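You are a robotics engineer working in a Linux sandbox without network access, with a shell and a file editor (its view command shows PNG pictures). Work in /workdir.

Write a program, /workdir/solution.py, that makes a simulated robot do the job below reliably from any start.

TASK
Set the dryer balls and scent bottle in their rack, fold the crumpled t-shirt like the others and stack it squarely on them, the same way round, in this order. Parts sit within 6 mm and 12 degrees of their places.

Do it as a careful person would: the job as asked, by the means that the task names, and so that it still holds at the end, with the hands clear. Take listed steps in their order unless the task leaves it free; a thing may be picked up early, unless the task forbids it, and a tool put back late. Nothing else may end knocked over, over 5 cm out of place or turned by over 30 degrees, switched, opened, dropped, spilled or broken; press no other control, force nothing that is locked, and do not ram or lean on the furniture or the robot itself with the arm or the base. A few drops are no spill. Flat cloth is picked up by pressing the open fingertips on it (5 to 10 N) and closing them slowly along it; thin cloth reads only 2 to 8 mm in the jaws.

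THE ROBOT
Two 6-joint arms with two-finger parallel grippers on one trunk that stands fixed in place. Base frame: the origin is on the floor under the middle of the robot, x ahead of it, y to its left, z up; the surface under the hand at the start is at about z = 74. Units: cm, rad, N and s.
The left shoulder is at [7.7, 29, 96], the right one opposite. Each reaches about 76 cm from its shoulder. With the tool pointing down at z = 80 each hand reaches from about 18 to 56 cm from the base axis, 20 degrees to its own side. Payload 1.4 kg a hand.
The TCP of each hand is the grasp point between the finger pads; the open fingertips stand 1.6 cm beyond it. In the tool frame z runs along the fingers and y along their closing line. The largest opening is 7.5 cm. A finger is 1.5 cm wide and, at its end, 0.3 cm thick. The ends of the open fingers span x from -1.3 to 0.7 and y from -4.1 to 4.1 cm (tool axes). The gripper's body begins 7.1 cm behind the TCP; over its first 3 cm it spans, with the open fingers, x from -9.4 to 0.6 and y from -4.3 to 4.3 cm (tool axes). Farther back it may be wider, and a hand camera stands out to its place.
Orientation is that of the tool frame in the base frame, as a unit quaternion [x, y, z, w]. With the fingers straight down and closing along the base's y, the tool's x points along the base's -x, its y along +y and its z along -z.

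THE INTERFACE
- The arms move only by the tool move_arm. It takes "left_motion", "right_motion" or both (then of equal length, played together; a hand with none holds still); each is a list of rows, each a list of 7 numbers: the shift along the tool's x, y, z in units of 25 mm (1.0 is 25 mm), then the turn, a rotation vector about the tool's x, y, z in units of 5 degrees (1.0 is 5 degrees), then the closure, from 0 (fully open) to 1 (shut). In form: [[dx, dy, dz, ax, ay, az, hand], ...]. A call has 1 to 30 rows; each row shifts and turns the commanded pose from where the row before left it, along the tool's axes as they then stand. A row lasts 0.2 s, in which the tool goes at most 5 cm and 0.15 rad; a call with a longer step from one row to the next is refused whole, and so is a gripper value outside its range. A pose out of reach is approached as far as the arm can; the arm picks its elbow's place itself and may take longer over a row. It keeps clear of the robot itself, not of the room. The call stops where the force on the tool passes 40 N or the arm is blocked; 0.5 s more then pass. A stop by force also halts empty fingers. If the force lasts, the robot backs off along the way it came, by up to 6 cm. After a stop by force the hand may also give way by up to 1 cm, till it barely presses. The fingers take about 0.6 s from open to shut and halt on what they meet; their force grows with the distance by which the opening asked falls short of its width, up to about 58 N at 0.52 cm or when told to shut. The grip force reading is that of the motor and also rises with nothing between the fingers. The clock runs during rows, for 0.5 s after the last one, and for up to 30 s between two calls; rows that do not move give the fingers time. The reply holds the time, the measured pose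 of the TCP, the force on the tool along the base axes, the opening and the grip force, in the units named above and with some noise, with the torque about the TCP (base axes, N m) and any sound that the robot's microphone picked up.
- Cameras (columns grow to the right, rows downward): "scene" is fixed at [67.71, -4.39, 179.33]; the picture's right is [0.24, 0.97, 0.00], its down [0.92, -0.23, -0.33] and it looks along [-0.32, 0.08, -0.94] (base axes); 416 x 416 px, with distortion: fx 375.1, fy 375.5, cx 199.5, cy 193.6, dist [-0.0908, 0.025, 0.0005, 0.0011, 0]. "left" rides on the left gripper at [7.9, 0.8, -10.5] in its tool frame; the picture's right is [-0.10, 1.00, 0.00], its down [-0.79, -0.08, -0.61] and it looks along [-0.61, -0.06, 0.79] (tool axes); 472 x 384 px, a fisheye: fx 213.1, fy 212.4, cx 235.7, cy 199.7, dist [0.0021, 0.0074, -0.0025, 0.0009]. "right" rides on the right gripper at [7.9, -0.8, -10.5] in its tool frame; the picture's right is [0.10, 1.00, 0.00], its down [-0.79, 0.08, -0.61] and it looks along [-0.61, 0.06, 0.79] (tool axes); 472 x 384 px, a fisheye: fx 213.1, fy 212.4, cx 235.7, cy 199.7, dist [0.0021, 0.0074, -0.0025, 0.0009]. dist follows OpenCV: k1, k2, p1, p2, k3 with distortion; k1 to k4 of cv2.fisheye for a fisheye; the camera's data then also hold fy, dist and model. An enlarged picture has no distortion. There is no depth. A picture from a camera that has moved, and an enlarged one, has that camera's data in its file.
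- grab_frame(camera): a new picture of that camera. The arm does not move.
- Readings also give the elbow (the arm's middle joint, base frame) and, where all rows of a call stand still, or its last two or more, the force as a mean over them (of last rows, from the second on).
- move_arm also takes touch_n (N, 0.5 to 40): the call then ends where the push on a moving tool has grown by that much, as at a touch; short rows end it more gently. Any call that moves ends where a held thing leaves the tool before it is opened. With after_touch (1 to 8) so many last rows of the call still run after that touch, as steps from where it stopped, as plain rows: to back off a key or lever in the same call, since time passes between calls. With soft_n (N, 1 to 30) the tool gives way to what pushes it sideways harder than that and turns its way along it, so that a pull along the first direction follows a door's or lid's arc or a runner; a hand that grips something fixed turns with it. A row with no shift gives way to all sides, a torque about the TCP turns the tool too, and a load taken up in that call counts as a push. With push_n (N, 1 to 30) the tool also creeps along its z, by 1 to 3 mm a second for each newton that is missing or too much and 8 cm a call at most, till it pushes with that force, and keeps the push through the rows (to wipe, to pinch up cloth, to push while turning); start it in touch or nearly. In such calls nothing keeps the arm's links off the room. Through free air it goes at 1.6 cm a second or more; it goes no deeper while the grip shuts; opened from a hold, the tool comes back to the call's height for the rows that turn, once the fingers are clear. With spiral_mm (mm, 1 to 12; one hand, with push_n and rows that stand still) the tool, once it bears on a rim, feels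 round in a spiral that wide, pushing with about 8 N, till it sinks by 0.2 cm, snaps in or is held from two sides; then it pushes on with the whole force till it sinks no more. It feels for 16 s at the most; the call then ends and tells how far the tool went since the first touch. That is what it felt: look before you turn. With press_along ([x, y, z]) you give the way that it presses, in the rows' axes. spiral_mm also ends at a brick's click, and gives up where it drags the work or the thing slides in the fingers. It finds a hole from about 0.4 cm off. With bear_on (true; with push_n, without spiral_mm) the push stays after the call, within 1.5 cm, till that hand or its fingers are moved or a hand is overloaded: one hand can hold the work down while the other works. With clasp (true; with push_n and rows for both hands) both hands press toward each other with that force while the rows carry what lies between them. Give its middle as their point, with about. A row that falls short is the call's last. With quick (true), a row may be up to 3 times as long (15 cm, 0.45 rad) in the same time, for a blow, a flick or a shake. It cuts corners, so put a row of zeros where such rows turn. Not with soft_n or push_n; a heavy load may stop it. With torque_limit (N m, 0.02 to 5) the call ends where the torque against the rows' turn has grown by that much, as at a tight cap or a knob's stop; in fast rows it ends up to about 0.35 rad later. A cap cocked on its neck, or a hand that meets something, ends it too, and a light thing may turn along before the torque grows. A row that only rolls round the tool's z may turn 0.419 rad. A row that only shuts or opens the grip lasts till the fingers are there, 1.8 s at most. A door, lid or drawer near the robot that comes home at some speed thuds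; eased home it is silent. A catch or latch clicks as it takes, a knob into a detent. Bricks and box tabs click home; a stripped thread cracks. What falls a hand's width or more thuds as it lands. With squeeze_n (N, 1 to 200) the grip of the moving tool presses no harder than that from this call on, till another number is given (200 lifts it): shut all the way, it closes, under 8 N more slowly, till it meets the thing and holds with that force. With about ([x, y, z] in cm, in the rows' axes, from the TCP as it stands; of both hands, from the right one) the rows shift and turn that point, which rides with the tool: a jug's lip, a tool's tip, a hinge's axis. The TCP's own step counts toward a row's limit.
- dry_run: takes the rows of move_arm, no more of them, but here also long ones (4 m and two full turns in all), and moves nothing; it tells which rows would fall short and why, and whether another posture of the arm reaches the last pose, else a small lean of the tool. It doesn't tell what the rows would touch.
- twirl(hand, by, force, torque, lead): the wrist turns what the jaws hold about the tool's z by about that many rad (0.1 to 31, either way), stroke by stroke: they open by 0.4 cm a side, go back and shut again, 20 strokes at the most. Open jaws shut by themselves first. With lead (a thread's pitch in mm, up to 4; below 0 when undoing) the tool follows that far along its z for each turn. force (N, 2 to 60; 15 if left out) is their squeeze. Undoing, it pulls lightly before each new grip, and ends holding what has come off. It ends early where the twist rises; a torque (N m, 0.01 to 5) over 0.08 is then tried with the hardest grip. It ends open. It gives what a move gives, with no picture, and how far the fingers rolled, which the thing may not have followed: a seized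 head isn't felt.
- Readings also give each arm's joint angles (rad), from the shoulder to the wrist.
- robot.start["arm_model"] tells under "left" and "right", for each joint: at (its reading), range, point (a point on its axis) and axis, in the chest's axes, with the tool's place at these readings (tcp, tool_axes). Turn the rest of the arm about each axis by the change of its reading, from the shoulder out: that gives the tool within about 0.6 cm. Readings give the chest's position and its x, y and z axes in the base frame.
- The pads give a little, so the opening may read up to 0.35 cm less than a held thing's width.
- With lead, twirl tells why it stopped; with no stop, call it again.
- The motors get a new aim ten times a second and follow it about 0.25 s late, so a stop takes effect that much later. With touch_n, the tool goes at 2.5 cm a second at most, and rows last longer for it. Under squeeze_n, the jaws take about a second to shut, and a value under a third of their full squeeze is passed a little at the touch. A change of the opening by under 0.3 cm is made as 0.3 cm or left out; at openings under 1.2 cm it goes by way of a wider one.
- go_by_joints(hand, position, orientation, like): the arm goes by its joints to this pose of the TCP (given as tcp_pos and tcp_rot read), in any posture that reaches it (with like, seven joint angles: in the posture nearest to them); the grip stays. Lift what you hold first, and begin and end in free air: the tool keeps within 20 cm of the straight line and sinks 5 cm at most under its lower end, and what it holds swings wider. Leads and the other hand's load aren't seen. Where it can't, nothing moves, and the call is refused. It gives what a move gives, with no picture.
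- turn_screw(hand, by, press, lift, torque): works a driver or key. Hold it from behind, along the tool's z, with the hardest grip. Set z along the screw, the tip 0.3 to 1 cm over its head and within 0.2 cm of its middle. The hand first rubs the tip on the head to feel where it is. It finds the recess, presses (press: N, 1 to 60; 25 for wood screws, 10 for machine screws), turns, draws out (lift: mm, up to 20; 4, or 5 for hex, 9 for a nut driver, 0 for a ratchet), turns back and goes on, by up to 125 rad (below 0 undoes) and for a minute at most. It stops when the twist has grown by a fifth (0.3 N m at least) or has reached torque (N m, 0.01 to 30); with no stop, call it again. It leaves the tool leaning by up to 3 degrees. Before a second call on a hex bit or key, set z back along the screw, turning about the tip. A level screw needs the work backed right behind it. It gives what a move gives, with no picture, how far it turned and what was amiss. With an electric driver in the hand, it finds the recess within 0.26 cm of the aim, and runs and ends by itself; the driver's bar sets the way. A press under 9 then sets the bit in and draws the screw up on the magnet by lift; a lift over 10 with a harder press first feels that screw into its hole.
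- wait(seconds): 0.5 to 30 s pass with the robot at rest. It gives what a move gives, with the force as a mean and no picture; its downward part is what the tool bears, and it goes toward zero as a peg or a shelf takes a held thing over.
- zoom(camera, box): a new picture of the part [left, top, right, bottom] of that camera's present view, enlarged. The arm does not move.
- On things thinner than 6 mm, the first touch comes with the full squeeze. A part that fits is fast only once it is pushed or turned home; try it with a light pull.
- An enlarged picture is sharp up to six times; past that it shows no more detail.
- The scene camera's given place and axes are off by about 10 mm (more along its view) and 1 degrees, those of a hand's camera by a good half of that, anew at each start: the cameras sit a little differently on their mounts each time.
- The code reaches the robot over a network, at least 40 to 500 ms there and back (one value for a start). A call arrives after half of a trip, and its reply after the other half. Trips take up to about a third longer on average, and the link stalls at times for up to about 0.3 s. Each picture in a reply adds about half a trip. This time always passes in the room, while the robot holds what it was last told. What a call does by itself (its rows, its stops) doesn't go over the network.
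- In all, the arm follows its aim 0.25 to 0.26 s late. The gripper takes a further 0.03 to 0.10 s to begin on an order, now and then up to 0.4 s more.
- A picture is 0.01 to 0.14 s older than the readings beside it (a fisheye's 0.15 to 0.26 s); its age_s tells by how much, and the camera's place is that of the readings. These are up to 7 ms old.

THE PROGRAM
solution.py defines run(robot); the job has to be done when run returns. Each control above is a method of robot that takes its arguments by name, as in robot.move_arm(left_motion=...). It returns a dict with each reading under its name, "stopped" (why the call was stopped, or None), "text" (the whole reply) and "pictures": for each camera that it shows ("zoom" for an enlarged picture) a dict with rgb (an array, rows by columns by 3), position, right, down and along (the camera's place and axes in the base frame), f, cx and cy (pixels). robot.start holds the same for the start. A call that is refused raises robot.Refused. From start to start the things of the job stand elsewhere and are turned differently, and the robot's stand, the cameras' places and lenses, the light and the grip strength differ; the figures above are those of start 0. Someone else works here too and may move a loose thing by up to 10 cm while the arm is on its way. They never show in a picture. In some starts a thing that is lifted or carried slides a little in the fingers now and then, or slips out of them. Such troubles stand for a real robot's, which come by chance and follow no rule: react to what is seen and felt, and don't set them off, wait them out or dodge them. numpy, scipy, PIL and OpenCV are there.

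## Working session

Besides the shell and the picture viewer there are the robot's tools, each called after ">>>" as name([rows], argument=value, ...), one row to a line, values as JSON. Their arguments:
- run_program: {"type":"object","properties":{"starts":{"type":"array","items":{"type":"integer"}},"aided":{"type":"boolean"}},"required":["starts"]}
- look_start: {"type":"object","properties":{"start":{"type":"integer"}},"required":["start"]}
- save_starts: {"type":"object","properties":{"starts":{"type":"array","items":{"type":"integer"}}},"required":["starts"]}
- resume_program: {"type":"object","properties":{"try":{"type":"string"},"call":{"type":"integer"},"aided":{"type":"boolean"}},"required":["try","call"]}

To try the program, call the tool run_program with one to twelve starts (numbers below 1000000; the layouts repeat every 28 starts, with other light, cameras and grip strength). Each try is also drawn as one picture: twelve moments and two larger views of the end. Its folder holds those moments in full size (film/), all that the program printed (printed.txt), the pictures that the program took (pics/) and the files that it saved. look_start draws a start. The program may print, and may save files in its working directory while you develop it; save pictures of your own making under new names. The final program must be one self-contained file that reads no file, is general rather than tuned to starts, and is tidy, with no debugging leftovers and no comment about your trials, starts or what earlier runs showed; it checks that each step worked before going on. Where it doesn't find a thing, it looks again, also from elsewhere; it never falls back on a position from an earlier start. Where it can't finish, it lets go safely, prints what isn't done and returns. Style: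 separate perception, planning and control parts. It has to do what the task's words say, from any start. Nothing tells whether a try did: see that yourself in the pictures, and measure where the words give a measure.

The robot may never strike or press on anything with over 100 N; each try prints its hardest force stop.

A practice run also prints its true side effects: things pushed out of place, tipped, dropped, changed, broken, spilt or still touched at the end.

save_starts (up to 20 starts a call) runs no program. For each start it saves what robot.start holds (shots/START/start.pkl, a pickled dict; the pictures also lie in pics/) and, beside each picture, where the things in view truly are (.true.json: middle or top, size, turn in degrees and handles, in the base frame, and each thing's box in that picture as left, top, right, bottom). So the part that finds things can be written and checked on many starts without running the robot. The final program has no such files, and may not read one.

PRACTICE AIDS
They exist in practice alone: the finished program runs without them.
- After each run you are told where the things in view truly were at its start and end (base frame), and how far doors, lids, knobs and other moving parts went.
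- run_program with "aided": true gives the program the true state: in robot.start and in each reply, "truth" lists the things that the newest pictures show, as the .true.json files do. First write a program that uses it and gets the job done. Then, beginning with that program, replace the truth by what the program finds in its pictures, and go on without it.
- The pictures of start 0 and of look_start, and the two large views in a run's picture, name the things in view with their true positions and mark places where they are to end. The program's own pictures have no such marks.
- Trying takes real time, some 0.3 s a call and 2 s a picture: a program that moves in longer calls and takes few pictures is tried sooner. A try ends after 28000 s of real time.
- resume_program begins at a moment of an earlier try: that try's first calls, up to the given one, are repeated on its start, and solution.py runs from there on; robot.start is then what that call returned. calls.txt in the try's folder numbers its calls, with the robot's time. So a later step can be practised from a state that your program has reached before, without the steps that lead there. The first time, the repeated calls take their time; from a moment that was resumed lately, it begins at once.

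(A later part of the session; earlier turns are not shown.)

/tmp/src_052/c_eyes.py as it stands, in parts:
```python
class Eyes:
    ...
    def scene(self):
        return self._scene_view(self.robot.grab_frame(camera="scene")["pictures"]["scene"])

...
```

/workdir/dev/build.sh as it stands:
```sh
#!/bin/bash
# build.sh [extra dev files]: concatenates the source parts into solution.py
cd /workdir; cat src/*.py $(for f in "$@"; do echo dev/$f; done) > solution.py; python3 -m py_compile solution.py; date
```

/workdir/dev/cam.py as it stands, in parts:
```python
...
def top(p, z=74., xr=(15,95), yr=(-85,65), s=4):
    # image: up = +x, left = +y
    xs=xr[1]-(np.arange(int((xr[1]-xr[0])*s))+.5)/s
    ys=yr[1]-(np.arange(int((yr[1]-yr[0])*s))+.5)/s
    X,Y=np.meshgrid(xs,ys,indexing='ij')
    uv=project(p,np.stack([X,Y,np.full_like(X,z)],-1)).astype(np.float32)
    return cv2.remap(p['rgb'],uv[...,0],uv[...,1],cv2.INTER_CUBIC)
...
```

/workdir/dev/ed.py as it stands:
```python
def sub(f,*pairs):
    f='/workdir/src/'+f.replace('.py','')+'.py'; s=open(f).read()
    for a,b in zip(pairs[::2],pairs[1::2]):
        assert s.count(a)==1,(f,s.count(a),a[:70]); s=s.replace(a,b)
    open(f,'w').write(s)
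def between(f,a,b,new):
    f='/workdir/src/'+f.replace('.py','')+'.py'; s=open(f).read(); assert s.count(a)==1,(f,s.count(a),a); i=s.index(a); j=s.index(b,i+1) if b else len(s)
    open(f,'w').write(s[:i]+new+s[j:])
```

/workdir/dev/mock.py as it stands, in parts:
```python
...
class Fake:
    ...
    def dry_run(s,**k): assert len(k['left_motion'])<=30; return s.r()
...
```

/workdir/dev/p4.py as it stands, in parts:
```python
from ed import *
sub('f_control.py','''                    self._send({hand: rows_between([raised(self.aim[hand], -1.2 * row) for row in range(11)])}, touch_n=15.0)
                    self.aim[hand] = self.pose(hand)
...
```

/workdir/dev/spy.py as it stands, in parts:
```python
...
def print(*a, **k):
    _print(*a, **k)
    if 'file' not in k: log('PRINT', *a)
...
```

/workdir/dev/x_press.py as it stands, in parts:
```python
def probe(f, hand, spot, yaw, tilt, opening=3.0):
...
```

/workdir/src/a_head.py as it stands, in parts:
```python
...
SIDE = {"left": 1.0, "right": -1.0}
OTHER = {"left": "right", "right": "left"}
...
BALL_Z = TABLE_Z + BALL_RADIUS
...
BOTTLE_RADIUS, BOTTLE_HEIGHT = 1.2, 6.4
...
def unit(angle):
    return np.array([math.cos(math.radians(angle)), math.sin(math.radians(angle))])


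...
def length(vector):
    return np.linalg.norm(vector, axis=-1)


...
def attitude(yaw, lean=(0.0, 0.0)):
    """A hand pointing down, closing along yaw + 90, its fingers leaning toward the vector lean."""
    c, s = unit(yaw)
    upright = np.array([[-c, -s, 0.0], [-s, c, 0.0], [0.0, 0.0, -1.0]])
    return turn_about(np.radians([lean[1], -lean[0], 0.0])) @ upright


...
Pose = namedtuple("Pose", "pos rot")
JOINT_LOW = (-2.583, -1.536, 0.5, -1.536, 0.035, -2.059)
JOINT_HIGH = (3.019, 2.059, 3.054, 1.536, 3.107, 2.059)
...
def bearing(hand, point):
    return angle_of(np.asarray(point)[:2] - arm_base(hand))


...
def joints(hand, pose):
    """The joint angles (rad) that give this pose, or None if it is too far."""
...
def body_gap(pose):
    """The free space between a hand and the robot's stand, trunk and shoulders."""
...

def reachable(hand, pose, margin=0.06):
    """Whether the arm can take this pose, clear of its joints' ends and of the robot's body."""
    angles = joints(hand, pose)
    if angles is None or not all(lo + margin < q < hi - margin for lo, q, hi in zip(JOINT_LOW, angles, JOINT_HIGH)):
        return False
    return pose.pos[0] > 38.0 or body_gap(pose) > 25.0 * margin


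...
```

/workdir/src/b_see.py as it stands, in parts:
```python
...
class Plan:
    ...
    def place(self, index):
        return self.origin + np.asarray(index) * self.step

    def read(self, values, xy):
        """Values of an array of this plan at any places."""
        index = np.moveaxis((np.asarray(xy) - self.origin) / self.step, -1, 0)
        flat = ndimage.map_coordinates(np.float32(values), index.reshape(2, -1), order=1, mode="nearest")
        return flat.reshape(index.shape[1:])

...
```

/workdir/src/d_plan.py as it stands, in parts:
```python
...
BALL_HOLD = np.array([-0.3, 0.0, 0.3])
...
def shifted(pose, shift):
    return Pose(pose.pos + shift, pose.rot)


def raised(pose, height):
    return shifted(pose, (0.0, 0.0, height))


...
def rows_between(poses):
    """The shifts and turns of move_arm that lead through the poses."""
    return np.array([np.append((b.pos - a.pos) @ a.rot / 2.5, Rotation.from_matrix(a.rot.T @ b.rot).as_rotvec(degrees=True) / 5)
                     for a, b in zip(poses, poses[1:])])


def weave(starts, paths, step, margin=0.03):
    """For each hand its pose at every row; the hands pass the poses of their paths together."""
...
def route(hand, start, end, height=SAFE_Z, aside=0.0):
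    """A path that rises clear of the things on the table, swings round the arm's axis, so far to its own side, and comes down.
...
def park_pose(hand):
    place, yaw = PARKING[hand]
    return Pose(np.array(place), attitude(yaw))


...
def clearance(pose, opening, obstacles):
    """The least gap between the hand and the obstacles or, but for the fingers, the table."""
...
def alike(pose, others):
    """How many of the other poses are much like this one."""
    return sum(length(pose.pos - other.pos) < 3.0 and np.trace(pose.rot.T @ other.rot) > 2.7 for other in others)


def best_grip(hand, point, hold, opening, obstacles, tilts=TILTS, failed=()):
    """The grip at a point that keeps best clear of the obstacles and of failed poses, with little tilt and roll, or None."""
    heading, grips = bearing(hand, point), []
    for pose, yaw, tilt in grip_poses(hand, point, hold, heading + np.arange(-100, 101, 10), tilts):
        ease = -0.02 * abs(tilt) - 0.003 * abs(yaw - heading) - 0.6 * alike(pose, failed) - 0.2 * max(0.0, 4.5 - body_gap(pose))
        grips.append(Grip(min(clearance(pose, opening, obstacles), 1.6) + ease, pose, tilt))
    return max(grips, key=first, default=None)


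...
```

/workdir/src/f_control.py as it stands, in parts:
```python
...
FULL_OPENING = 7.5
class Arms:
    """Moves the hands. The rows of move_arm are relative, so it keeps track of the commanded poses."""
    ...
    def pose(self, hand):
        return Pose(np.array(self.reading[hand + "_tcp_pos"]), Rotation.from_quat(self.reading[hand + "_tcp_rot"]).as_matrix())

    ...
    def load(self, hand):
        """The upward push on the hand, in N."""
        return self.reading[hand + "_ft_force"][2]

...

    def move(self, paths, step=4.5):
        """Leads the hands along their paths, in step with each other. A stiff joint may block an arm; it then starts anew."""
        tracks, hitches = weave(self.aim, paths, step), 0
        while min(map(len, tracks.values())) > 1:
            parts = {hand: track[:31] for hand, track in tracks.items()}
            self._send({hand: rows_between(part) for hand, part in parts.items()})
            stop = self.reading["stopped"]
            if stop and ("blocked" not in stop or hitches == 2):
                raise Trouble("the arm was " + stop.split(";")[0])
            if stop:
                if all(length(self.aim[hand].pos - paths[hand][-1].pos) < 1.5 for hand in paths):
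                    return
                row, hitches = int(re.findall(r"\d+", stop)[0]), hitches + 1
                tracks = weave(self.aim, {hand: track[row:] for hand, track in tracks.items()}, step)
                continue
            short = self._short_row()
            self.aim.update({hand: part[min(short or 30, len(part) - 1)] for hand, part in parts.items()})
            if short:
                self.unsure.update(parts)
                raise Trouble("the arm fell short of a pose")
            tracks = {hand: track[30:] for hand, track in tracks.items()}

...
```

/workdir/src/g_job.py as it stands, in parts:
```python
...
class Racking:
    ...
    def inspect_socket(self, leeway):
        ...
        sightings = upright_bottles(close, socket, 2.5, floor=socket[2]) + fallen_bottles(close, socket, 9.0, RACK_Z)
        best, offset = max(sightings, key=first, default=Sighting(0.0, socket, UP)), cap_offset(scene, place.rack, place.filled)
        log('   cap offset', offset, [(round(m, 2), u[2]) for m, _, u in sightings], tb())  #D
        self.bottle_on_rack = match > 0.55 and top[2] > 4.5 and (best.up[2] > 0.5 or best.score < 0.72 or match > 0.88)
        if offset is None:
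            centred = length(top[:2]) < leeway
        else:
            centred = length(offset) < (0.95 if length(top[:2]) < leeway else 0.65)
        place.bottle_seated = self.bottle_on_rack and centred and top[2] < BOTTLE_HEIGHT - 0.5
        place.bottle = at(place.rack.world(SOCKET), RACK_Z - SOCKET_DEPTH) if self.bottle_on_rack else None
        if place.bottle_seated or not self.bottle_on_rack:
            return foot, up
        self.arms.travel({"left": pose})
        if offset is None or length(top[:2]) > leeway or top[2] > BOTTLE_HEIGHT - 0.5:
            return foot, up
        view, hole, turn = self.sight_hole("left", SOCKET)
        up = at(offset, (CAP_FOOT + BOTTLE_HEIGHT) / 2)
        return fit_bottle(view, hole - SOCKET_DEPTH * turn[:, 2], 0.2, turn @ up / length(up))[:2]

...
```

```bash
cd /workdir; sed -n 1,15p runs/056_start1/log.txt | cut -c1-200; echo; sed -n '/ shirt \[/q;p' runs/056_start9/log.txt | grep -v " seat \| ball " | cut -c1-210 | head -60
```

```text
  6   5.0 rack [57.1 29. ] 78.0 0.6150528192520142
  8  10.0 rack close [61.5 28.5 73.6] 0.84 scene [57.2 29.1 74.1] true-seen [-2.5  0.6  1.3]
 19  14.9 bottle candidates [(1.25, [59.0, -34.0], np.float64(1.0)), (1.23, [58.0, -34.0], np.float64(1.0)), (0.52, [67.0, 10.0], np.float64(1.0))]
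 19  14.9 survey [ 32.2  93.2 -76.8  46.5] balls 6 [0 0 0 0 0 0] [ 58.5 -33.8  74. ]
 21  31.2 bottle right [ 58.5 -33.8  74. ] tilt 20 score 1.0 seen [-2.8  1.8 -0. ] 0.83 true-seen [-0.6 -0.2  3.2]
 38  60.5 bottle left [39.2  6.  74. ] tilt 0 score 1.6 seen [ 0.7 -1.5 -0.3] 0.88 true-seen [-0.4  0.1  3.5]
 47  72.9    socket tilt 14 14 score 1.3 foot [-0.2 -0.   3.9]
 49  73.8    way [-3.1  0.7 -5.1] slid [-0.2  0.  -0.1] up [-0.3 -0.   1. ] 0.98 1.00 TRUE middle-socket [ 2.1 -0.6  5.3] tilt 14
 51  76.1    way [-0.4  0.3 -1.4] slid [-0.2 -0.  -0.2] up [-0.2  0.   1. ] 0.98 0.99 TRUE middle-socket [-0.5 -0.1  1.6] tilt 12
 56  82.3    down [ 1.3  0.  -0.3] [-0.8, 0.3, 3.8]
 59  86.2    swept 3 [ 0.3 -0.2 -1.1] [2.4, -0.6, 2.2]
 60  86.2    way [-1.3  0.   0.7] slid [-0.8  0.  -0.1] up [-0.4  0.   0.9] 0.96 0.99 TRUE middle-socket [-0.5 -0.  -0.9] tilt 16
 60  86.2    right True slack 1.5
 65  91.9    socket: top [-0.4  0.9  5.4] [ 0. -0.  1.] 0.37 0.51 TRUE middle-socket [ 0.3 -0.  -1.3] tilt 0
 68  96.4    cap offset [-0.1  0. ] [(0.99, np.float64(1.0)), (0.52, np.float64(0.0)), (0.64, np.float64(0.0))] TRUE middle-socket [ 0.3 -0.  -1.3] tilt 0

  6   6.5 rack [46.4 32.4] 98.0 0.6385802030563354
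  8  12.7 rack close [48.4 32.3 75. ] 0.81 scene [46.3 32.5 73.7] true-seen [ 0.2  0.2 -0.1]
 19  17.8 bottle candidates [(1.23, [36.0, -24.0], np.float64(1.0)), (0.43, [75.0, 26.0], np.float64(1.0)), (0.4, [75.0, 36.0], np.float64(1.0))]
 21  34.8 bottle left [ 35.5 -24.4  74. ] tilt 36 score 0.9 seen [0.7 0.7 0.3] 0.92 true-seen [-0.6  0.5  2.9]
 30  53.9 KNOCKED [40.7 33.8 75.8]
 42  57.1 bottle candidates [(0.89, [40.0, 31.0], np.float64(0.0)), (0.71, [15.0, 11.0], np.float64(0.0)), (0.68, [37.0, 31.0], np.float64(0.0))]
 42  57.1 survey [ 14.2  75.  -70.8  52. ] balls 6 [0 0 0 0 0 0] [40.3 30.9 77. ]
 44  72.7 fallen left [40.3 30.9 77. ] [-1.  0.  0.] tilt 44 score 0.3 seen [ 0.4  4.9 -0.5] [1.  0.  0.1] 0.75 true-seen [-0.4 -1.8  0.3]
 44  72.7 PRINT Racking a bottle: the fallen bottle is not where it was.
 56  78.2 bottle candidates [(np.float64(0.71), [15.0, 11.0], np.float64(0.0)), (np.float64(0.68), [14.0, 2.0], np.float64(0.0)), (np.float64(0.6), [15.0, -8.0], np.float64(0.0))]
 67  78.2 bottle candidates [(np.float64(0.91), [41.0, 36.0], np.float64(0.0)), (np.float64(0.72), [36.0, 31.0], np.float64(0.0)), (np.float64(0.67), [15.0, 12.0], np.float64(0.0))]
 67  78.2 survey [ 14.2  75.  -70.8  52. ] balls 6 [0 0 0 0 0 0] [41.4 35.6 77. ]
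 69 104.6 fallen left [41.4 35.6 77. ] [1. 0. 0.] tilt 0 score 0.0 seen [ 9.4  0.3 -1.4] [-0.9 -0.3  0.1] 0.66 true-seen [-4.4 -0.8  1. ]
 69 104.6 PRINT Racking a bottle: the fallen bottle is not where it was.
 81 109.4 bottle candidates [(np.float64(0.76), [36.0, 31.0], np.float64(0.0)), (np.float64(0.69), [48.0, 34.0], np.float64(0.0)), (np.float64(0.54), [15.0, 11.0], np.float64(0.0))]
 81 109.4 survey [ 14.2  75.  -70.8  52. ] balls 6 [0 0 0 0 0 0] [36.2 30.6 77. ]
167 279.2 fallen left [36.2 30.6 77. ] [1.  0.2 0. ] tilt 40 score -0.8 seen [0.4 0.1 1.8] [1.  0.2 0. ] 0.79 true-seen [ 3.4  0.7 -1.8]
169 282.7    again [-0.2  0.1  0.1] 0.76
171 285.6    again [-0.2  0.  -0.6] 0.54
172 289.3 PRINT Racking a bottle: nothing is held: the left hand reads 0.0 cm.
187 295.1 bottle candidates [(np.float64(0.66), [14.0, 2.0], np.float64(0.0)), (np.float64(0.63), [36.0, 32.0], np.float64(0.0)), (np.float64(0.63), [15.0, -9.0], np.float64(0.0))]
198 295.1 bottle candidates [(np.float64(0.61), [36.0, 32.0], np.float64(0.0)), (np.float64(0.59), [15.0, 10.0], np.float64(0.0)), (np.float64(0.53), [75.0, 4.0], np.float64(1.0))]
210 295.1 bottle candidates [(np.float64(0.74), [36.0, 31.0], np.float64(0.0)), (np.float64(0.7), [15.0, 11.0], np.float64(0.0)), (np.float64(0.69), [44.0, 39.0], np.float64(0.0))]
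210 295.1 survey [ 14.2  75.  -70.8  52. ] balls 0 [1 1 1 1 1 1] [36.2 31.2 77. ]
212 335.1 fallen left [36.2 31.2 77. ] [ 1.  -0.2  0. ] tilt 0 score -1.2 seen [4.8 6.6 1. ] [ 0.9 -0.3 -0.1] 0.58 true-seen [-0.8 -4.8 -0.8]
215 339.6    again [-0.3  0.4  0.1] 0.38
215 339.6 PRINT Racking a bottle: the bottle has gone.
230 347.1 bottle candidates [(np.float64(0.7), [14.0, 2.0], np.float64(0.0)), (np.float64(0.55), [15.0, -8.0], np.float64(0.0)), (np.float64(0.54), [15.0, 11.0], np.float64(0.0))]
241 347.1 bottle candidates [(np.float64(0.64), [36.0, 32.0], np.float64(0.0)), (np.float64(0.57), [15.0, 20.0], np.float64(0.0)), (np.float64(0.52), [75.0, 4.0], np.float64(1.0))]
253 347.1 bottle candidates [(np.float64(0.73), [15.0, 8.0], np.float64(0.0)), (np.float64(0.7), [15.0, 16.0], np.float64(0.0)), (np.float64(0.7), [15.0, 11.0], np.float64(0.0))]
253 347.1 survey [ 14.2  75.  -70.8  52. ] balls 0 [1 1 1 1 1 1] [14.9  8.  75.2]
253 347.1 PRINT Racking a bottle: the fallen bottle is out of reach.
255 347.1 survey [ 14.2  75.  -70.8  52. ] balls 0 [1 1 1 1 1 1] [14.9  8.  75.2]
258 387.4 pile [ 35.8 -42.2] -3.0 match 0.88 1.00 TRUE-seen [0.7 0.1] -1.0
259 387.4    site [65.5 -3.   0. ] [3.5]
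259 387.4    site [26. -3.  0.] [0.8]
```

```bash
cd /workdir; sed -n '/ shirt \[/q;p' runs/056_start24/log.txt | grep -v " seat \| ball " | cut -c1-210 | head -50; cat dev/x_fall.py; sed -n '/^def find_fallen_bottle/,/^def cap_offset/p' src/b_see.py | head -120
```

```text
  6   5.5 rack [34.5 38.1] 290.0 0.6050360798835754
  8   8.7 rack close [34.1 36.9 75.3] 0.84 scene [34.1 38.6 73.2] true-seen [ 0.2 -0.  -0.4]
 19  12.0 bottle candidates [(1.14, [28.0, -23.0], np.float64(1.0)), (0.72, [75.0, -45.0], np.float64(1.0)), (0.62, [46.0, -6.0], np.float64(1.0))]
 21  20.9 bottle left [ 28.  -23.1  74. ] tilt 28 score 1.0 seen [ 0.3 -0.6  0.4] 0.97 true-seen [0.2 1.5 2.8]
 30  33.7 KNOCKED [32.  4. 74.]
 42  37.9 bottle candidates [(0.97, [36.0, 1.0], np.float64(1.0)), (0.87, [36.0, 1.0], np.float64(1.0)), (0.71, [75.0, -44.0], np.float64(1.0))]
 42  37.9 survey [ 15.   74.8 -52.5  52. ] balls 6 [0 0 0 0 0 0] [36.1  0.6 74. ]
 44  49.6 bottle right [36.1  0.6 74. ] tilt 0 score 1.4 seen [ 0.1 -0.1  1. ] 0.52 true-seen [-2.2  2.4  0.2]
 44  49.6 PRINT Racking a bottle: the bottle is not where it was.
 56  56.2 bottle candidates [(np.float64(0.71), [36.0, 1.0], np.float64(1.0)), (np.float64(0.71), [46.0, -6.0], np.float64(1.0)), (np.float64(0.7), [75.0, -45.0], np.float64(1.0))]
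 68  56.2 bottle candidates [(np.float64(0.69), [36.0, 1.0], np.float64(1.0)), (np.float64(0.63), [75.0, -10.0], np.float64(0.0)), (np.float64(0.62), [75.0, -10.0], np.float64(0.0))]
 80  56.2 bottle candidates [(np.float64(0.76), [36.0, 1.0], np.float64(1.0)), (np.float64(0.71), [46.0, -6.0], np.float64(1.0)), (np.float64(0.67), [75.0, -32.0], np.float64(1.0))]
 80  56.2 survey [ 15.   74.8 -52.5  52. ] balls 6 [0 0 0 0 0 0] [36.1  0.6 74. ]
 82  83.2 bottle left [36.1  0.6 74. ] tilt 8 score 1.2 seen [-0.   1.5 -0.3] 0.58 true-seen [-2.   0.9  1.5]
 82  83.2 PRINT Racking a bottle: the bottle is not where it was.
 94  89.0 bottle candidates [(np.float64(0.72), [75.0, -45.0], np.float64(1.0)), (np.float64(0.7), [46.0, -6.0], np.float64(1.0)), (np.float64(0.66), [75.0, -43.0], np.float64(1.0))]
106  89.0 bottle candidates [(np.float64(0.69), [46.0, -6.0], np.float64(1.0)), (np.float64(0.66), [75.0, -3.0], np.float64(0.0)), (np.float64(0.59), [75.0, 1.0], np.float64(1.0))]
118  89.0 bottle candidates [(np.float64(0.72), [46.0, -6.0], np.float64(1.0)), (np.float64(0.64), [75.0, -32.0], np.float64(1.0)), (np.float64(0.63), [75.0, -26.0], np.float64(1.0))]
129  89.0 bottle candidates [(np.float64(0.74), [74.0, -43.0], np.float64(0.0)), (np.float64(0.71), [75.0, -45.0], np.float64(1.0)), (np.float64(0.68), [75.0, -32.0], np.float64(0.0))]
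129  89.0 survey [ 15.   74.8 -52.5  52. ] balls 6 [0 0 0 0 0 0] [ 74.3 -42.8  75.2]
225 249.0 PRINT Racking a bottle: the fallen bottle is out of reach.
238 251.9 bottle candidates [(np.float64(0.73), [75.0, -45.0], np.float64(1.0)), (np.float64(0.71), [75.0, -32.0], np.float64(0.0)), (np.float64(0.7), [75.0, -44.0], np.float64(1.0))]
238 251.9 survey [ 15.   74.8 -52.5  52. ] balls 0 [1 1 1 1 1 1] [ 74.8 -44.6  74. ]
238 251.9 PRINT Racking a bottle: the bottle is out of reach.
250 251.9 bottle candidates [(np.float64(1.14), [32.0, 3.0], np.float64(0.0)), (np.float64(0.72), [75.0, -45.0], np.float64(1.0)), (np.float64(0.71), [46.0, -6.0], np.float64(1.0))]
250 251.9 survey [ 15.   74.8 -52.5  52. ] balls 0 [1 1 1 1 1 1] [31.9  2.9 75.2]
252 269.1 fallen left [31.9  2.9 75.2] [ 0.9 -0.5  0. ] tilt 40 score 0.0 seen [ 1.9 -0.9  0.3] [ 0.9 -0.5 -0.1] 0.91 true-seen [-1.5  1.9  0.1]
259 275.1    again [-1.3  0.1 -0.1] 0.65
279 294.8 bottle candidates [(np.float64(0.93), [31.0, 6.0], np.float64(1.0)), (np.float64(0.72), [75.0, -45.0], np.float64(1.0)), (np.float64(0.71), [74.0, -43.0], np.float64(0.0))]
279 294.8 survey [ 15.   74.8 -52.5  52. ] balls 0 [1 1 1 1 1 1] [30.8  5.8 74. ]
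281 302.8 bottle left [30.8  5.8 74. ] tilt 0 score 1.6 seen [-0.   1.   0.5] 0.64 true-seen [1.5 1.3 0.7]
281 302.8 PRINT Racking a bottle: the bottle is not where it was.
284 307.8 survey [ 15.   74.8 -52.5  52. ] balls 0 [1 1 1 1 1 1] [30.8  5.8 74. ]
287 310.6 pile [ 44.2 -45.3] 19.1 match 0.94 1.00 TRUE-seen [-0.1  0.3] 2.9
288 310.6    site [65.5  0.   0. ] [3.8]
288 310.6    site [26.  0.  0.] [1.2]


_racking = Racking.run
def _knock(self):
    place, arms = self.place, self.arms
    k = int(round(abs(place.eyes.scene_camera.position[0]) * 100)) % 4
    if k < 2:
        try:
            place.look_at_rack(); place.look_for_balls(); place.look_for_bottle(); obs = place.obstacles(place.bottle)
            grips = [(g.score + (h == 'left'), h, g) for h in SIDE for g in [best_grip(h, place.bottle + BOTTLE_WAIST * UP, BOTTLE_HOLD, 6.0, obs)] if g]
            _, hand, grip = max(grips, key=first); self.take_bottle(hand, grip)
            spot = at(place.rack.world(SOCKET + (2.5, -3.0)), RACK_Z) if hand == 'left' and k else at(relay_spots(place.table, obs)[7], TABLE_Z)
            put = best_grip(hand, spot + (BOTTLE_WAIST + .6) * UP, BOTTLE_HOLD, 4.0, obs, [grip.tilt - 38, grip.tilt + 38])
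            arms.travel({hand: put.pose}); self.let_go(hand); log('KNOCKED', spot)
        except Exception as e:
            log('knock failed', repr(e)); self.put_down_all()
    return _racking(self)
Racking.run = _knock
def find_fallen_bottle(view, centre, half, floor=TABLE_Z):
    """The likely places of a lying bottle, the best first, each as its foot, its axis and the match from 0 to 1."""
    plan = Plan(view, centre, half, floor + BOTTLE_RADIUS, 0.25)
    odd, grey = glassy(plan) * plan.seen, plan.neutral() * ramp(plan.light, 0.25, -0.05)
    cells, maps = plan.step * np.moveaxis(np.mgrid[-16:17, -16:17], 0, -1), []
    for heading in range(0, 360, 10):
        ahead, across = np.moveaxis(Frame(-BOTTLE_HEIGHT / 2 * unit(heading), heading).local(cells), -1, 0)

        def mean(values, start, end, inner, outer):
            kernel = np.float32((start < ahead) & (ahead < end) & (inner <= np.abs(across)) & (np.abs(across) < outer))
            return cv2.filter2D(np.float32(values), -1, kernel / kernel.sum())

        body = mean(odd, 0.2, 4.2, 0.0, 1.0) - mean(odd, 0.2, 6.2, 1.5, 2.3)
        cap = mean(grey, 4.9, 6.2, 0.0, 0.7) - np.maximum(mean(grey, 4.9, 7.0, 1.2, 1.9), mean(plan.neutral(), 0.0, 0.7, 0.0, 1.0))
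        maps.append(np.sqrt(np.maximum(body, 0) * np.maximum(cap, 0)))
    found = []
    for middle in plan.peaks(np.max(maps, axis=0), 0.25, 3.0)[:5]:
        matches = [plan.read(values, middle) for values in maps]
        axis = at(unit(10 * np.argmax(matches)), 0.0)
        found.append((at(middle, floor + BOTTLE_RADIUS) - BOTTLE_HEIGHT / 2 * axis, axis, float(max(matches))))
    return found


def find_bottle(view, centre, half, allowed=lambda xy: True, floor=TABLE_Z):
    """The likely places of the upright bottle's foot, the best first, each with its match from 0 to 1."""
    plan, likeness = bottle_map(view, centre, half, floor, 0.15 if np.max(half) < 15 else 0.25)
    places = plan.peaks(likeness * allowed(plan.xy), 0.15, 3.0)[:6]
    return [(at(place, floor), float(plan.read(likeness, place))) for place in places]


def fit_bottle(view, foot, spread=0.6, up=UP, sway=0.04):
    """The place of the bottle's foot near a guess, the direction of its axis, and the match."""
    waist, turn, match = fit_edges(view, bottle_edges(view, foot, up), foot + 4.0 * up, 3 * (spread,) + (sway, sway, 0.01), 0.3)
    return waist - 4.0 * turn @ up, turn @ up, match


Sighting = namedtuple("Sighting", "score foot up")


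def upright_bottles(view, centre, half, allowed=lambda xy: True, floor=TABLE_Z):
    return [Sighting(last(fit_bottle(view, foot, 0.25)) + 0.4 * likeness, foot, UP)
            for foot, likeness in find_bottle(view, centre, half, allowed, floor)[:1]]


def fallen_bottles(view, centre, half, floor):
    return [Sighting(last(fit_bottle(view, foot, 0.5, axis, 0.15)) + 0.4 * likeness - 0.03, foot, axis)
            for foot, axis, likeness in find_fallen_bottle(view, centre, half, floor)[:2]]


def fit_ball(view, centre):
    """The place of a ball's middle near a guess, and the match."""
    place, _, match = fit_edges(view, ball_edge(view, centre), centre, (0.9, 0.9, 0.9, 0.001, 0.001, 0.001))
    return place, match


def fit_rack(view, rack, filled, spot):
    """Where the view shows a spot on the rack's top, the turn that levels the view, and the match."""
    return fit_edges(view, rack_edges(view, rack, filled), at(rack.world(spot), RACK_Z), (1.2, 1.2, 0.9, 0.06, 0.06, 0.06))
```

```bash
cd /workdir; cat dev/t31.py; grep -h "dry" runs/05[0-6]*/log.txt | head -3 | cut -c1-200; grep -n "SHORT\|^.* ball " runs/056_start22/log.txt | grep -v "joint 4" | sed -n 7,30p | sed -E "s/hand out of reach, approached as far as the arm can//" | cut -c1-260; ls runs/056_start22; grep -n "^13[06] \|^14[49] " runs/056_start22/calls.txt | cut -c1-300; grep -l "robot's body" runs/0[45]*/log.txt
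```

```text
import sys; sys.path.insert(0,'/workdir')
import os; os.chdir('/tmp')
from solution import *
for y in (-24,-14,-3.3,0,8,14,24):
    s=''
    for x in (17.5,18.2,18.7,19.5,20.6,22,23.3):
        gs=[(best_grip(h, at((x,y),BALL_Z), BALL_HOLD, 7.5, np.zeros((0,4))),h) for h in SIDE]
        gs=[(g,h) for g,h in gs if g]
        if gs:
            g,h=max(gs,key=lambda a:a[0].score); s+='%s y%4.0f t%3d g%.1f | '%(h[0],yaw_and_lean(g.pose.rot)[0],g.tilt,body_gap(g.pose))
        else: s+='%-17s | '%'-'
    print('%5.1f'%y,s)
252 387.1    dry 3.0 left hand would fall short: row 8, 10 (row 8: the arm would meet the other arm; short by 4.2 cm and 
236 364.3    dry -0.7 left hand would fall short: row 6, 17 (row 6: the arm would meet the other arm; short by 11.0 cm and
237 364.3    dry -1.5 left hand would fall short: row 6, 7, 8, 15, 16, 17 (row 6: the arm would meet the other arm; short 
26:130 204.3    !! SHORT {'left ': "row 2 (row 2: the arm would meet the robot's body; short by 1.6 cm and 0.0 rad)"} {'left': array([18.6, -3.5, 82. ]), 'right': array([ 20., -57.,  96.])}
31:136 217.6    !! SHORT {'left ': "row 20 (row 20: the arm would meet the robot's body; short by 3.2 cm and 0.0 rad)"} {'left': array([19.7, -5.4, 87.5]), 'right': array([ 20., -57.,  96.])}
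36:143 231.1 ball left [19.5 -5.1] tilt -28 score -0.0 seen [-1.1  2.1  0.7] 0.44 1 true-seen [ 0.3 -0.3 -0.7]
37:144 233.3    !! SHORT {'left ': "row 2 (row 2: the arm would meet the robot's body; short by 0.7 cm and 0.0 rad)"} {'left': array([18.3, -3.2, 81.2]), 'right': array([ 20., -57.,  96.])}
40:149 245.6    !! SHORT {'left ': "row 20 (row 20: the arm would meet the robot's body; short by 3.3 cm and 0.0 rad)"} {'left': array([19.5, -5. , 87.4]), 'right': array([ 20., -57.,  96.])}
45:155 258.3    !! SHORT {'right ': "row 17 (row 17: the arm would meet the robot's body; short by 3.4 cm and 0.0 rad)"} {'left': array([20.1, 57. , 96.5]), 'right': array([19.7, -5.1, 87.1])}
48:161 269.9 ball left [19.5 -5.1] tilt -28 score -0.6 seen [-1.2  2.2  1.1] 0.62 1 true-seen [ 0.4 -0.3 -1.1]
49:162 272.1    !! SHORT {'left ': "row 2 (row 2: the arm would meet the robot's body; short by 0.8 cm and 0.0 rad)"} {'left': array([18.3, -3.2, 81.6]), 'right': array([ 20.1, -57. ,  96. ])}
52:167 284.4    !! SHORT {'left ': "row 20 (row 20: the arm would meet the robot's body; short by 2.9 cm and 0.0 rad)"} {'left': array([19.6, -5. , 87.2]), 'right': array([ 20., -57.,  96.])}
55:172 296.1    !! SHORT {'right ': "row 17 (row 17: the arm would meet the robot's body; short by 3.5 cm and 0.0 rad)"} {'left': array([20. , 57. , 95.9]), 'right': array([19.5, -5.1, 87.2])}
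60:179 308.6 ball left [19.5 -5.1] tilt -28 score -1.2 seen [-1.3  2.2  1.1] 0.58 1 true-seen [ 0.5 -0.3 -1.1]
61:180 310.8    !! SHORT {'left ': "row 2 (row 2: the arm would meet the robot's body; short by 1.3 cm and 0.0 rad)"} {'left': array([18.4, -3.4, 82.1]), 'right': array([ 20.1, -57. ,  96.5])}
calls.txt
film
film.png
log.txt
marks.txt
pics
printed.txt
solution.py
views.pkl
130:130 204.3 s move_arm
136:136 217.6 s move_arm
144:144 233.3 s move_arm
149:149 245.6 s move_arm
runs/054_start22/log.txt
runs/056_start22/log.txt
```

```bash
cd /workdir; cat dev/lib.py | head -50; python - <<'EOF'
import json,glob
import numpy as np
for s in range(32):
    try: T=json.load(open(glob.glob(f'/workdir/shots/{s}/pics/*scene.true.json')[0]))
    except Exception as e: print(s,e); continue
    T=T if isinstance(T,list) else T.get('things',T)
    near=[(t['name'][:8],np.round(t['centre'][:2],1).tolist()) for t in T if ('dryer' in t['name'] and 'rack' not in t['name'] or 'bottle' in t['name']) and t['centre'][0]<24]
    if near: print(s,near)
EOF
```

```text
import glob,numpy as np
np.set_printoptions(precision=2,suppress=True,linewidth=220)
for _f in sorted(glob.glob('/workdir/src/*.py')): exec(compile(open(_f).read(),_f,'exec'))
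import cam,pickle,json,time
def show(plan,*marks,vals=None,s=1):
    L=np.stack([plan.light+plan.warm/3-plan.green/3,plan.light+plan.warm/3+plan.green*2/3,plan.light-plan.warm*2/3-plan.green/3],-1)+np.array([4.95,4.77,4.5])
    im=np.clip(np.exp(L),0,255).astype(np.uint8) if vals is None else np.repeat(np.uint8(np.clip(vals,0,1)*255)[...,None],3,-1)
    im[~plan.seen]//=3; im=cv2.resize(im,None,fx=s,fy=s)
    for k,m in enumerate(marks):
        for q in np.reshape(m,(-1,2)):
            i,j=((q-plan.origin)/plan.step+.5)*s; cv2.circle(im,(int(j),int(i)),2,[(255,0,0),(0,0,255),(255,255,0),(255,0,255)][k%4],-1)
    return im[::-1,::-1].copy()
def handview(i,e,h):
    s=cam.load(i); tool=Pose(np.array(s[h+'_tcp_pos']),Rotation.from_quat(s[h+'_tcp_rot']).as_matrix())
    v=View(s['pictures'][h]); ME=mount_error(v,tool); W=wood_tone(v)
    tool=Pose(*e['pose'][h]); v=View(e['pic'],W); v.position=v.position+tool.rot@ME; v.tool=tool; v.opening=e['opening'][h]
    return v
def draw(v,rgb,*sets,s=2,box=None):
    im=cv2.resize((255*(rgb/255.)**.75).astype(np.uint8),None,fx=s,fy=s,interpolation=cv2.INTER_CUBIC)
    for k,P in enumerate(sets):
        for u in v.pixels(P).reshape(-1,2):
            if np.abs(u).max()<2000: cv2.circle(im,tuple(np.int32((u+.5)*s)),1,[(0,255,0),(255,0,0),(0,0,255)][k],-1)
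    return im
log=lambda *a:None
def views(run):
    out={}; f=open('/workdir/runs/'+run.replace('/','_start')+'/views.pkl','rb')
    while True:
        try: r=pickle.load(f); out[r[0]]=r
        except EOFError: return out
def getview(run,call):
    V=views(run); n,d,wood,truth=V[max(k for k in V if k<=call)]; p=cam.loadpic(cam.picfile(run,n)); v=View(p,wood); vars(v).update(d); v.rgb=p['rgb']; v.truth=truth
    if v.tool is not None: v.tool=Pose(*v.tool)
    return v

def zoomview(run,call):
    V=views(run); return getview(run,max(k for k in V if k<=call and V[k][1]['tool'] is None and 'zoom' in cam.picfile(run,k)))
def looks(run): return [l for l in open('/workdir/runs/'+run.replace('/','_start')+'/log.txt') if re.search(r'^\d+ +[\d.]+ shirt \[',l)]
7 [('wool dry', [22.0, -7.3])]
9 [('wool dry', [20.8, 21.3])]
11 [('scent bo', [22.0, -0.6])]
17 [('wool dry', [23.3, 11.6])]
18 [('scent bo', [22.3, -42.2])]
20 [('wool dry', [22.3, 9.9]), ('wool dry', [21.4, -28.4])]
22 [('wool dry', [18.7, -3.3])]
24 [('wool dry', [20.8, -26.5])]
27 [('wool dry', [20.6, -22.0])]
```

```bash
cd /workdir; cat > dev/x_probe4.py <<'EOF'


def run(robot):
    arms = Arms(robot); out = []
    for hand in SIDE:
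        point = np.array([18.3, -3.2, BALL_Z]); b = bearing(hand, point)
        for yaw in b + np.arange(-110, 111, 20):
            for tilt in range(-52, 53, 8):
                rot = attitude(yaw, tilt * unit(yaw)); pose = Pose(point - rot @ BALL_HOLD, rot)
                J = joints(hand, pose)
                if J is None or not all(lo < q < hi for lo, q, hi in zip(JOINT_LOW, J, JOINT_HIGH)): continue
                if clearance(pose, 7.5, np.zeros((0, 4))) < 0: continue
                track = [arms.aim[hand], Pose(np.array([30.0, 0.0, 90.0]) , attitude((yaw) / 2)), shifted(pose, (8, 0, 7)), raised(pose, 7), raised(pose, 3.5), pose]
                other = OTHER[hand]
                k = {hand + '_motion': [[*map(float, r), 0.0] for r in rows_between(track)]}
                k[other + '_motion'] = [[*map(float, r), 0.0] for r in rows_between([arms.aim[other]] + [park_pose(other)] * 5)]
                t = robot.dry_run(**k)['text']
                out.append((hand, float(yaw), tilt, float(body_gap(pose)), float(body_gap(raised(pose, 7))), t))
    pickle.dump(out, open('probe.pkl', 'wb')); print(len(out), out[0])
EOF
dev/build.sh spy.py x_probe4.py
```

```text
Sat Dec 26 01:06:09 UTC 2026
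```

>>> run_program(starts=[22], aided=true)

```text
start 22: the program ran to its end; ended at 89 s after 296 calls; force stops 0; side effects: none; picture: runs/059_start22/film.png
truly, at the start (base frame, cm): wooden ball rack middle [34.9, 36.3, 74.9], turned -57.0 degrees; wool dryer ball middle [35.3, 17.1, 76.6], turned 146.0 degrees; wool dryer ball middle [45.0, 18.6, 76.6], turned 114.0 degrees; wool dryer ball middle [55.8, 10.1, 76.6], turned 120.0 degrees; wool dryer ball middle [34.0, -18.4, 76.6], turned 70.0 degrees; wool dryer ball middle [25.8, 4.8, 76.6], turned 4.0 degrees; wool dryer ball middle [18.7, -3.3, 76.6], turned 85.0 degrees; scent bottle middle [26.9, -7.5, 77.2], turned 39.0 degrees; teal t-shirt middle [42.2, -4.0, 76.2], its own corners (two of the hem, then the upper outer ends) [[37.1, -6.3, 74.3], [42.6, -3.4, 74.2], [45.4, -10.2, 74.1], [37.8, 7.5, 74.1]], the middle of its top edge [46.7, -0.5, 74.2], 22% lying open; folded teal t-shirt middle [41.8, -36.8, 77.1], turned -105.0 degrees; folded teal t-shirt middle [41.6, -36.5, 75.0], turned -108.0 degrees
truly, at the end (base frame, cm): wooden ball rack middle [34.9, 36.3, 74.9], turned -57.0 degrees; wool dryer ball middle [35.3, 17.1, 76.6], turned 146.0 degrees; wool dryer ball middle [45.0, 18.6, 76.6], turned 114.0 degrees; wool dryer ball middle [55.8, 10.1, 76.6], turned 120.0 degrees; wool dryer ball middle [34.0, -18.4, 76.6], turned 70.0 degrees; wool dryer ball middle [25.8, 4.8, 76.6], turned 4.0 degrees; wool dryer ball middle [18.7, -3.3, 76.6], turned 85.0 degrees; scent bottle middle [26.9, -7.5, 77.2], turned 39.0 degrees; teal t-shirt middle [42.2, -4.0, 76.2], its own corners (two of the hem, then the upper outer ends) [[37.1, -6.3, 74.3],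 [42.6, -3.4, 74.2], [45.4, -10.2, 74.1], [37.8, 7.5, 74.1]], the middle of its top edge [46.7, -0.5, 74.2], 22% lying open; folded teal t-shirt middle [41.8, -36.8, 77.1], turned -105.0 degrees; folded teal t-shirt middle [41.6, -36.5, 75.0], turned -108.0 degrees
296 ('left', -179.6712426308698, -52, -12.541333005309715, -12.541333005309715, "left hand would fall short: row 2, 3, 4, 5 (row 2: the arm would meet the robot's body; short by 3.6 cm and 0.82 rad; no clear posture reaches the last pose from here)")
```

```bash
cd /workdir; python - <<'EOF'
import pickle,re,collections
out=pickle.load(open('runs/059_start22/probe.pkl','rb'))
for hand in ('left','right'):
    print(hand)
    Y=sorted({o[1] for o in out if o[0]==hand})
    for y in Y:
        s=''
        for t in range(-52,53,8):
            o=[o for o in out if o[:3]==(hand,y,t)]
            if not o: s+='     .     '; continue
            m=re.search(r'fall short: row ([\d, ]+)\(',o[0][5]); rows=''.join(re.findall(r'\d',m.group(1))) if m else 'OK'
            s+='%4s %2.0f/%-2.0f '%(rows[-4:],max(o[0][3],-9),max(o[0][4],-9))
        print('%5.0f'%y,s)
print('     ',''.join('%6d     '%t for t in range(-52,53,8)))
print([o[5] for o in out if 'short' not in o[5]][:1])
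EOF
```

```text
left
 -180 2345 -9/-9 2345 -9/-9 2345 -9/-9 2345 -8/-9 2345 -6/-9  345 -4/-9  345 -3/-6  345 -3/-4 2345 -2/-2 2345 -2/1       .          .          .          .     
 -160 2345 -9/-9 2345 -9/-9 2345 -9/-9 2345 -8/-9  345 -6/-9  345 -4/-8  345 -3/-6  345 -3/-4  345 -3/-2  345 -2/1   345 -2/1   345 -1/1   345 -1/1  2345 -0/2  
 -140 2345 -9/-9 2345 -9/-8 2345 -9/-8 2345 -7/-8  345 -6/-8  345 -4/-7  345 -3/-5  345 -3/-3  345 -3/-2  345 -3/0   345 -2/1   345 -2/0   345 -1/1   345 -1/1  
 -120      .          .     2345 -9/-4 2345 -7/-5  345 -6/-5  345 -4/-5  345 -3/-4  345 -3/-3  345 -3/-1  345 -3/-0  345 -3/1   345 -3/0   345 -2/0   345 -2/1  
 -100      .          .          .     2345 -6/-1  345 -6/-2  345 -4/-2  345 -3/-2  345 -3/-2  345 -3/-1  345 -3/-1  345 -4/-0  345 -4/-0  345 -4/0   345 -4/-0 
  -80      .          .          .     2345 -4/-0  345 -4/-0  345 -4/0   345 -3/-0  345 -3/-1  345 -3/-1  345 -3/-2  345 -4/-2  345 -4/-2  345 -5/-2  345 -6/-3 
  -60      .          .          .     2345 -2/1  2345 -3/1   345 -3/0   345 -3/0   345 -3/0   345 -3/-1  345 -3/-2  345 -5/-3  345 -7/-5  345 -8/-5  345 -8/-5 
  -40      .          .          .     2345 -0/1   345 -1/0   345 -2/-0  345 -3/-1  345 -3/-1  345 -3/-2  345 -3/-3  345 -5/-5  345 -7/-6 2345 -8/-8 2345 -9/-8 
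  -20      .          .     2345  2/2  2345  2/1   345  1/-0  345 -0/-1  345 -2/-2  345 -3/-2  345 -4/-4  345 -5/-5  345 -6/-6  345 -7/-7 2345 -8/-9 2345 -9/-9 
    0   23  3/3    23  3/3     2  3/3    OK  2/1    OK  2/-1   OK  0/-2   OK -1/-3   OK -3/-3   45 -4/-4   45 -5/-5  345 -6/-6  345 -7/-8 2345 -8/-9 2345 -9/-9 
   20  345  3/3   345  3/3   345  2/2   345  2/1   345  1/-0  345 -0/-1  345 -2/-2  345 -3/-2  345 -4/-4  345 -5/-5  345 -6/-6  345 -7/-7 2345 -8/-9 2345 -9/-9 
   40  345  2/2   345  1/1   345  1/2   345 -0/1   345 -1/0   345 -2/-0  345 -3/-1  345 -3/-1  345 -3/-2  345 -3/-3      .          .          .          .     
right
  -45  345  1/1   345  1/1   345  0/2   345 -1/1   345 -1/1   345 -2/0   345 -3/-0  345 -3/-0  345 -3/-1  345 -3/-3      .          .          .          .     
  -25  345  3/3   345  3/3   345  2/2   345  1/1   345  0/-0  345 -1/-1  345 -2/-2  345 -3/-2  345 -3/-3  345 -4/-4  345 -5/-5  345 -7/-7 2345 -8/-9      .     
   -5   24  3/3    45  3/3    45  3/3    45  2/1    OK  2/-1   OK  0/-2   OK -1/-3    5 -3/-3   45 -4/-4   45 -5/-5  345 -6/-6  345 -7/-8 2345 -8/-9 2345 -9/-9 
   15 2345  3/3  2345  3/3  2345  2/2   345  2/1   345  1/-0  345 -0/-1   45 -1/-2  345 -3/-3  345 -4/-4  345 -5/-5  345 -6/-6  345 -7/-8 2345 -8/-9 2345 -9/-9 
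   35      .     2345  2/2  2345  1/2   345  0/1   345 -1/0   345 -1/-1  345 -2/-1  345 -3/-1  345 -3/-2  345 -3/-3  345 -5/-5  345 -7/-7 2345 -8/-8 2345 -9/-8 
   55      .          .     2345 -1/1   345 -2/1   345 -2/1   345 -3/1   345 -3/0   345 -3/0   345 -3/-1  345 -3/-2  345 -5/-4  345 -7/-5  345 -8/-6  345 -9/-6 
   75      .          .     2345 -4/-2  345 -4/-0  345 -4/0   345 -4/0   345 -3/0   345 -3/-0  345 -3/-1  345 -3/-2  345 -4/-2  345 -4/-3  345 -5/-3  345 -6/-3 
   95      .     2345 -6/-3  345 -6/-2  345 -5/-1  345 -5/-1  345 -4/-2  345 -3/-2  345 -3/-1  345 -3/-1  345 -3/-1  345 -4/-1  345 -4/-1  345 -5/-0  345 -5/-0 
  115 2345 -9/-5 2345 -9/-3 2345 -9/-3 2345 -7/-4  345 -6/-4  345 -4/-4  345 -3/-3  345 -3/-2  345 -3/-1  345 -3/-0  345 -4/1   345 -3/0   345 -3/0   345 -2/0  
  135 2345 -9/-8 2345 -9/-7 2345 -9/-7 2345 -7/-7  345 -6/-7  345 -4/-7  345 -3/-5  345 -3/-3  345 -3/-2  345 -3/0   345 -2/1   345 -2/0   345 -1/1   345 -1/1  
  155 2345 -9/-9 2345 -9/-9 2345 -9/-9 2345 -7/-9 2345 -6/-9  345 -4/-8  345 -3/-6  345 -3/-4  345 -3/-2  345 -2/1   345 -2/1   345 -2/1  2345 -1/1       .     
  175 2345 -9/-9 2345 -9/-9 2345 -9/-9 2345 -8/-9 2345 -6/-9  345 -4/-9  345 -3/-6  345 -3/-4 2345 -2/-2 2345 -2/1       .          .          .          .     
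         -52        -44        -36        -28        -20        -12         -4          4         12         20         28         36         44         52     
['every row is in reach']
```

```bash
cd /workdir/dev; cat > e_tmp.py <<'EOF'
from ed import *
sub('a_head', "def reachable(", '''def finger_overlap(pose, opening):
    """How far the fingertips come closer to the robot's stand than it allows; above it, they may."""
    tips = pose.pos + np.array([(x, side * (opening / 2 + 0.4), 1.6) for x in (-1.3, 0.7) for side in (-1, 1)]) @ pose.rot.T
    return (16.9 - tips[:, 0]).max() - max(0.0, tips[:, 2].min() - 87.0) / 2 - max(0.0, abs(pose.pos[1]) - 48.0) / 2


def reachable(''')
sub('d_plan', """        ease = -0.02 * abs(tilt) - 0.003 * abs(yaw - heading) - 0.6 * alike(pose, failed) - 0.2 * max(0.0, 4.5 - body_gap(pose))
""", """        cramped = 0.2 * max(0.0, 4.5 - body_gap(pose)) + 1.2 * max(0.0, finger_overlap(pose, opening) + 1.8)
        ease = -0.02 * abs(tilt) - 0.003 * abs(yaw - heading) - 0.6 * alike(pose, failed) - cramped
""")
sub('f_control', """            parts = {hand: track[:31] for hand, track in tracks.items()}
""", """            parts = {hand: [self.aim[hand]] + [self._off_stand(hand, pose) for pose in track[1:31]] for hand, track in tracks.items()}
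""", "    def move(self, paths, step=4.5):", '''    def _off_stand(self, hand, pose):
        return shifted(pose, (np.clip(finger_overlap(pose, FULL_OPENING * (1 - self.closure[hand])), 0.0, 1.5), 0.0, 0.0))

    def move(self, paths, step=4.5):''')
sub('g_job', """        place.bottle_seated = self.bottle_on_rack and centred and top[2] < BOTTLE_HEIGHT - 0.5
""", """        place.bottle_seated = self.bottle_on_rack and centred and top[2] < BOTTLE_HEIGHT - 0.5
        if match < 0.65 and best.up[2] > 0.5 and best.score > 0.8 and offset is not None:
            self.bottle_on_rack, place.bottle_seated = True, length(offset) < 0.65
""")
EOF
python e_tmp.py; python t31.py 2>&1 | tail -0; cd ..; dev/build.sh spy.py; python dev/t31.py; python - <<'EOF'
import sys; sys.path.insert(0,'/workdir/dev')
exec(open('/workdir/dev/lib.py').read())
# worst row length with the stand dodge
rng=np.random.default_rng(0); worst=0
for k in range(300):
    h=rng.choice(list(SIDE)); p=np.array([rng.uniform(18,24),rng.uniform(-40,40),BALL_Z]); g=best_grip(h,p,BALL_HOLD,7.5,np.zeros((0,4)))
    if not g: continue
    try: tr=weave({h:park_pose(h)},{h:route(h,park_pose(h),g.pose)},4.5)[h]
    except Trouble: continue
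    tr=[shifted(q,(np.clip(finger_overlap(q,7.5),0,1.5),0,0)) for q in tr]
    worst=max(worst,length(rows_between(tr)[:,:3]).max()*2.5)
print(worst)
EOF
```

```text
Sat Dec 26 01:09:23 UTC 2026
-24.0 -                 | r y  -4 t-36 g2.5 | r y  -5 t-28 g2.6 | r y   4 t-28 g3.1 | r y  -8 t-20 g2.8 | r y  21 t-20 g2.8 | r y  19 t-16 g2.5 | 
-14.0 l y  15 t-40 g1.9 | r y   3 t-32 g2.3 | r y   2 t-32 g2.8 | r y  -0 t-28 g3.1 | r y   8 t-20 g2.8 | r y  25 t-16 g2.5 | r y  43 t-16 g2.5 | 
 -3.3 l y  -1 t-40 g2.0 | l y   0 t-32 g2.3 | l y   1 t-32 g2.8 | l y   2 t-28 g3.1 | l y  -6 t-20 g2.8 | r y  29 t-16 g2.5 | l y -53 t-16 g2.5 | 
  0.0 l y   1 t-40 g2.0 | l y   2 t-32 g2.3 | l y   3 t-32 g2.8 | l y   4 t-28 g3.1 | l y  -4 t-20 g2.8 | l y -32 t-16 g2.5 | l y -50 t-16 g2.5 | 
  8.0 r y   3 t-36 g1.8 | l y  -1 t-32 g2.3 | l y  -0 t-32 g2.8 | r y   0 t-28 g3.1 | l y  -6 t-20 g2.8 | l y -24 t-16 g2.5 | l y -52 t-16 g2.5 | 
 14.0 r y -15 t-40 g1.9 | l y  -3 t-32 g2.3 | l y  -2 t-32 g2.8 | l y   0 t-28 g3.1 | l y  -8 t-20 g2.8 | l y -25 t-16 g2.5 | l y -43 t-16 g2.5 | 
 24.0 -                 | l y   4 t-36 g2.5 | l y   5 t-28 g2.6 | l y  -4 t-28 g3.1 | l y   8 t-20 g2.8 | l y -21 t-20 g2.8 | l y -19 t-16 g2.5 | 
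4.498328488118982
```

```bash
cd /workdir; dev/build.sh spy.py; python dev/mock.py 2>&1 | tail -2 | cut -c1-200; cat dev/sp.py dev/judge.py
```

```text
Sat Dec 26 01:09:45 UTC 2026
107   0.0 end 
[] 13.122902870178223
# sp.py RUN [starts]: the course of the spreading, short
import sys,glob,re
run=sys.argv[1]; want=sys.argv[2:]
for d in sorted(glob.glob(f'/workdir/runs/{run}_start*'),key=lambda d:int(d.split('start')[1])):
    s=d.split('start')[1]
    if want and s not in want: continue
    out=[]; act=''
    for l in open(d+'/log.txt'):
        m=re.search(r'^(\d+) +([\d.]+) shirt \[.*area (\d+) collar \[.*?\] (-?\d+) ([\d.]+) body \[.*?\] (-?\d+) ([\d.]+) (\w+)',l)
        if m: out.append(f"{act}>{m[3]}/{m[5][1:]}/{m[7][:3]}{'^' if m[8]=='True' else ''}"); act=' '
        elif 'shoulder lay' in l: act+='S'
        elif 'hem lay' in l: act+='H'
        elif ' tug ' in l: act+='T'
        elif ' pinch ' in l and 'left' in l and 'right' in l: act+='p'
        elif 'taut' in l: act+='t'
        elif 'STOP' in l and out: act+='!' if 'force' in l else 'b'
        elif 'PRINT' in l and out:
            t=l.split('PRINT ')[1]
            act+='['+('nocloth' if 'no cloth' in t else 'short' if 'short' in t else 'moved' if 'not lie where' in t else 'stop' if 'stopped' in t else 'reach' if 'reach' in t else t.split(': ')[-1].strip()[:22])+']'
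        elif re.search(r'\d strip \[',l) and 'F' not in act: act+=' F%d'%float(l.split()[1])
        elif ' half [' in l: act+=' half'
        elif ' package ' in l: act+=' pkg'
    print('==',s,''.join(out),act)
import sys
from lib import *
# judge.py run/start ... : the package on the table, then the pile before and after, seen from above in the pile's true frame
def topview(v, F, z, half=19, s=6):
    g=(half-(np.arange(2*half*s)+.5)/s); P=F.world(np.stack(np.meshgrid(g,g,indexing='ij'),-1)); uv=v.pixels(at(P,z)).astype(np.float32)
    im=cv2.remap(v.rgb,uv[...,0],uv[...,1],cv2.INTER_CUBIC); im=(255*(im/255.)**.7).astype(np.uint8)
    for grow,c in ((0,(255,255,255)),(2.5,(255,0,0))):
        a,b=np.array(PILE_SIZE)/2+grow; cv2.rectangle(im,(int((half-b)*s),int((half-a)*s)),(int((half+b)*s),int((half+a)*s)),c,1)
    return im
ims=[]
for r in sys.argv[1:]:
    V=views(r); L=open('/workdir/runs/'+r.replace('/','_start')+'/log.txt').read().splitlines()
    piles=[t for k in V for t in V[k][3] if 'folded' in t['name'] and 'lies_open' not in t and t['centre'][2]>76]
    if not piles or not [l for l in L if ' package ' in l]: continue
    F=Frame(piles[-1]['centre'],piles[-1]['yaw']+90); pk=[l for l in L if ' package ' in l][-1]; n=int(pk.split()[0])
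    x,y,h=map(float,re.findall(r'-?\d+\.?\d*',pk.split('package')[1])[:3]); ks=sorted(V)
    row=[topview(getview(r,n),Frame((x,y),h),75.0)]
    hand=[k for k in ks if V[k][1]['fisheye']]; zs=[k for k in ks if not V[k][1]['fisheye']]
    row+=[topview(getview(r,zs[-1]),F,79.3),topview(getview(r,hand[-1]),F,79.3)]
    cv2.putText(row[0],r,(4,14),0,.5,(255,255,0)); ims+=row
cam.save('a',cam.grid(ims,6))
```

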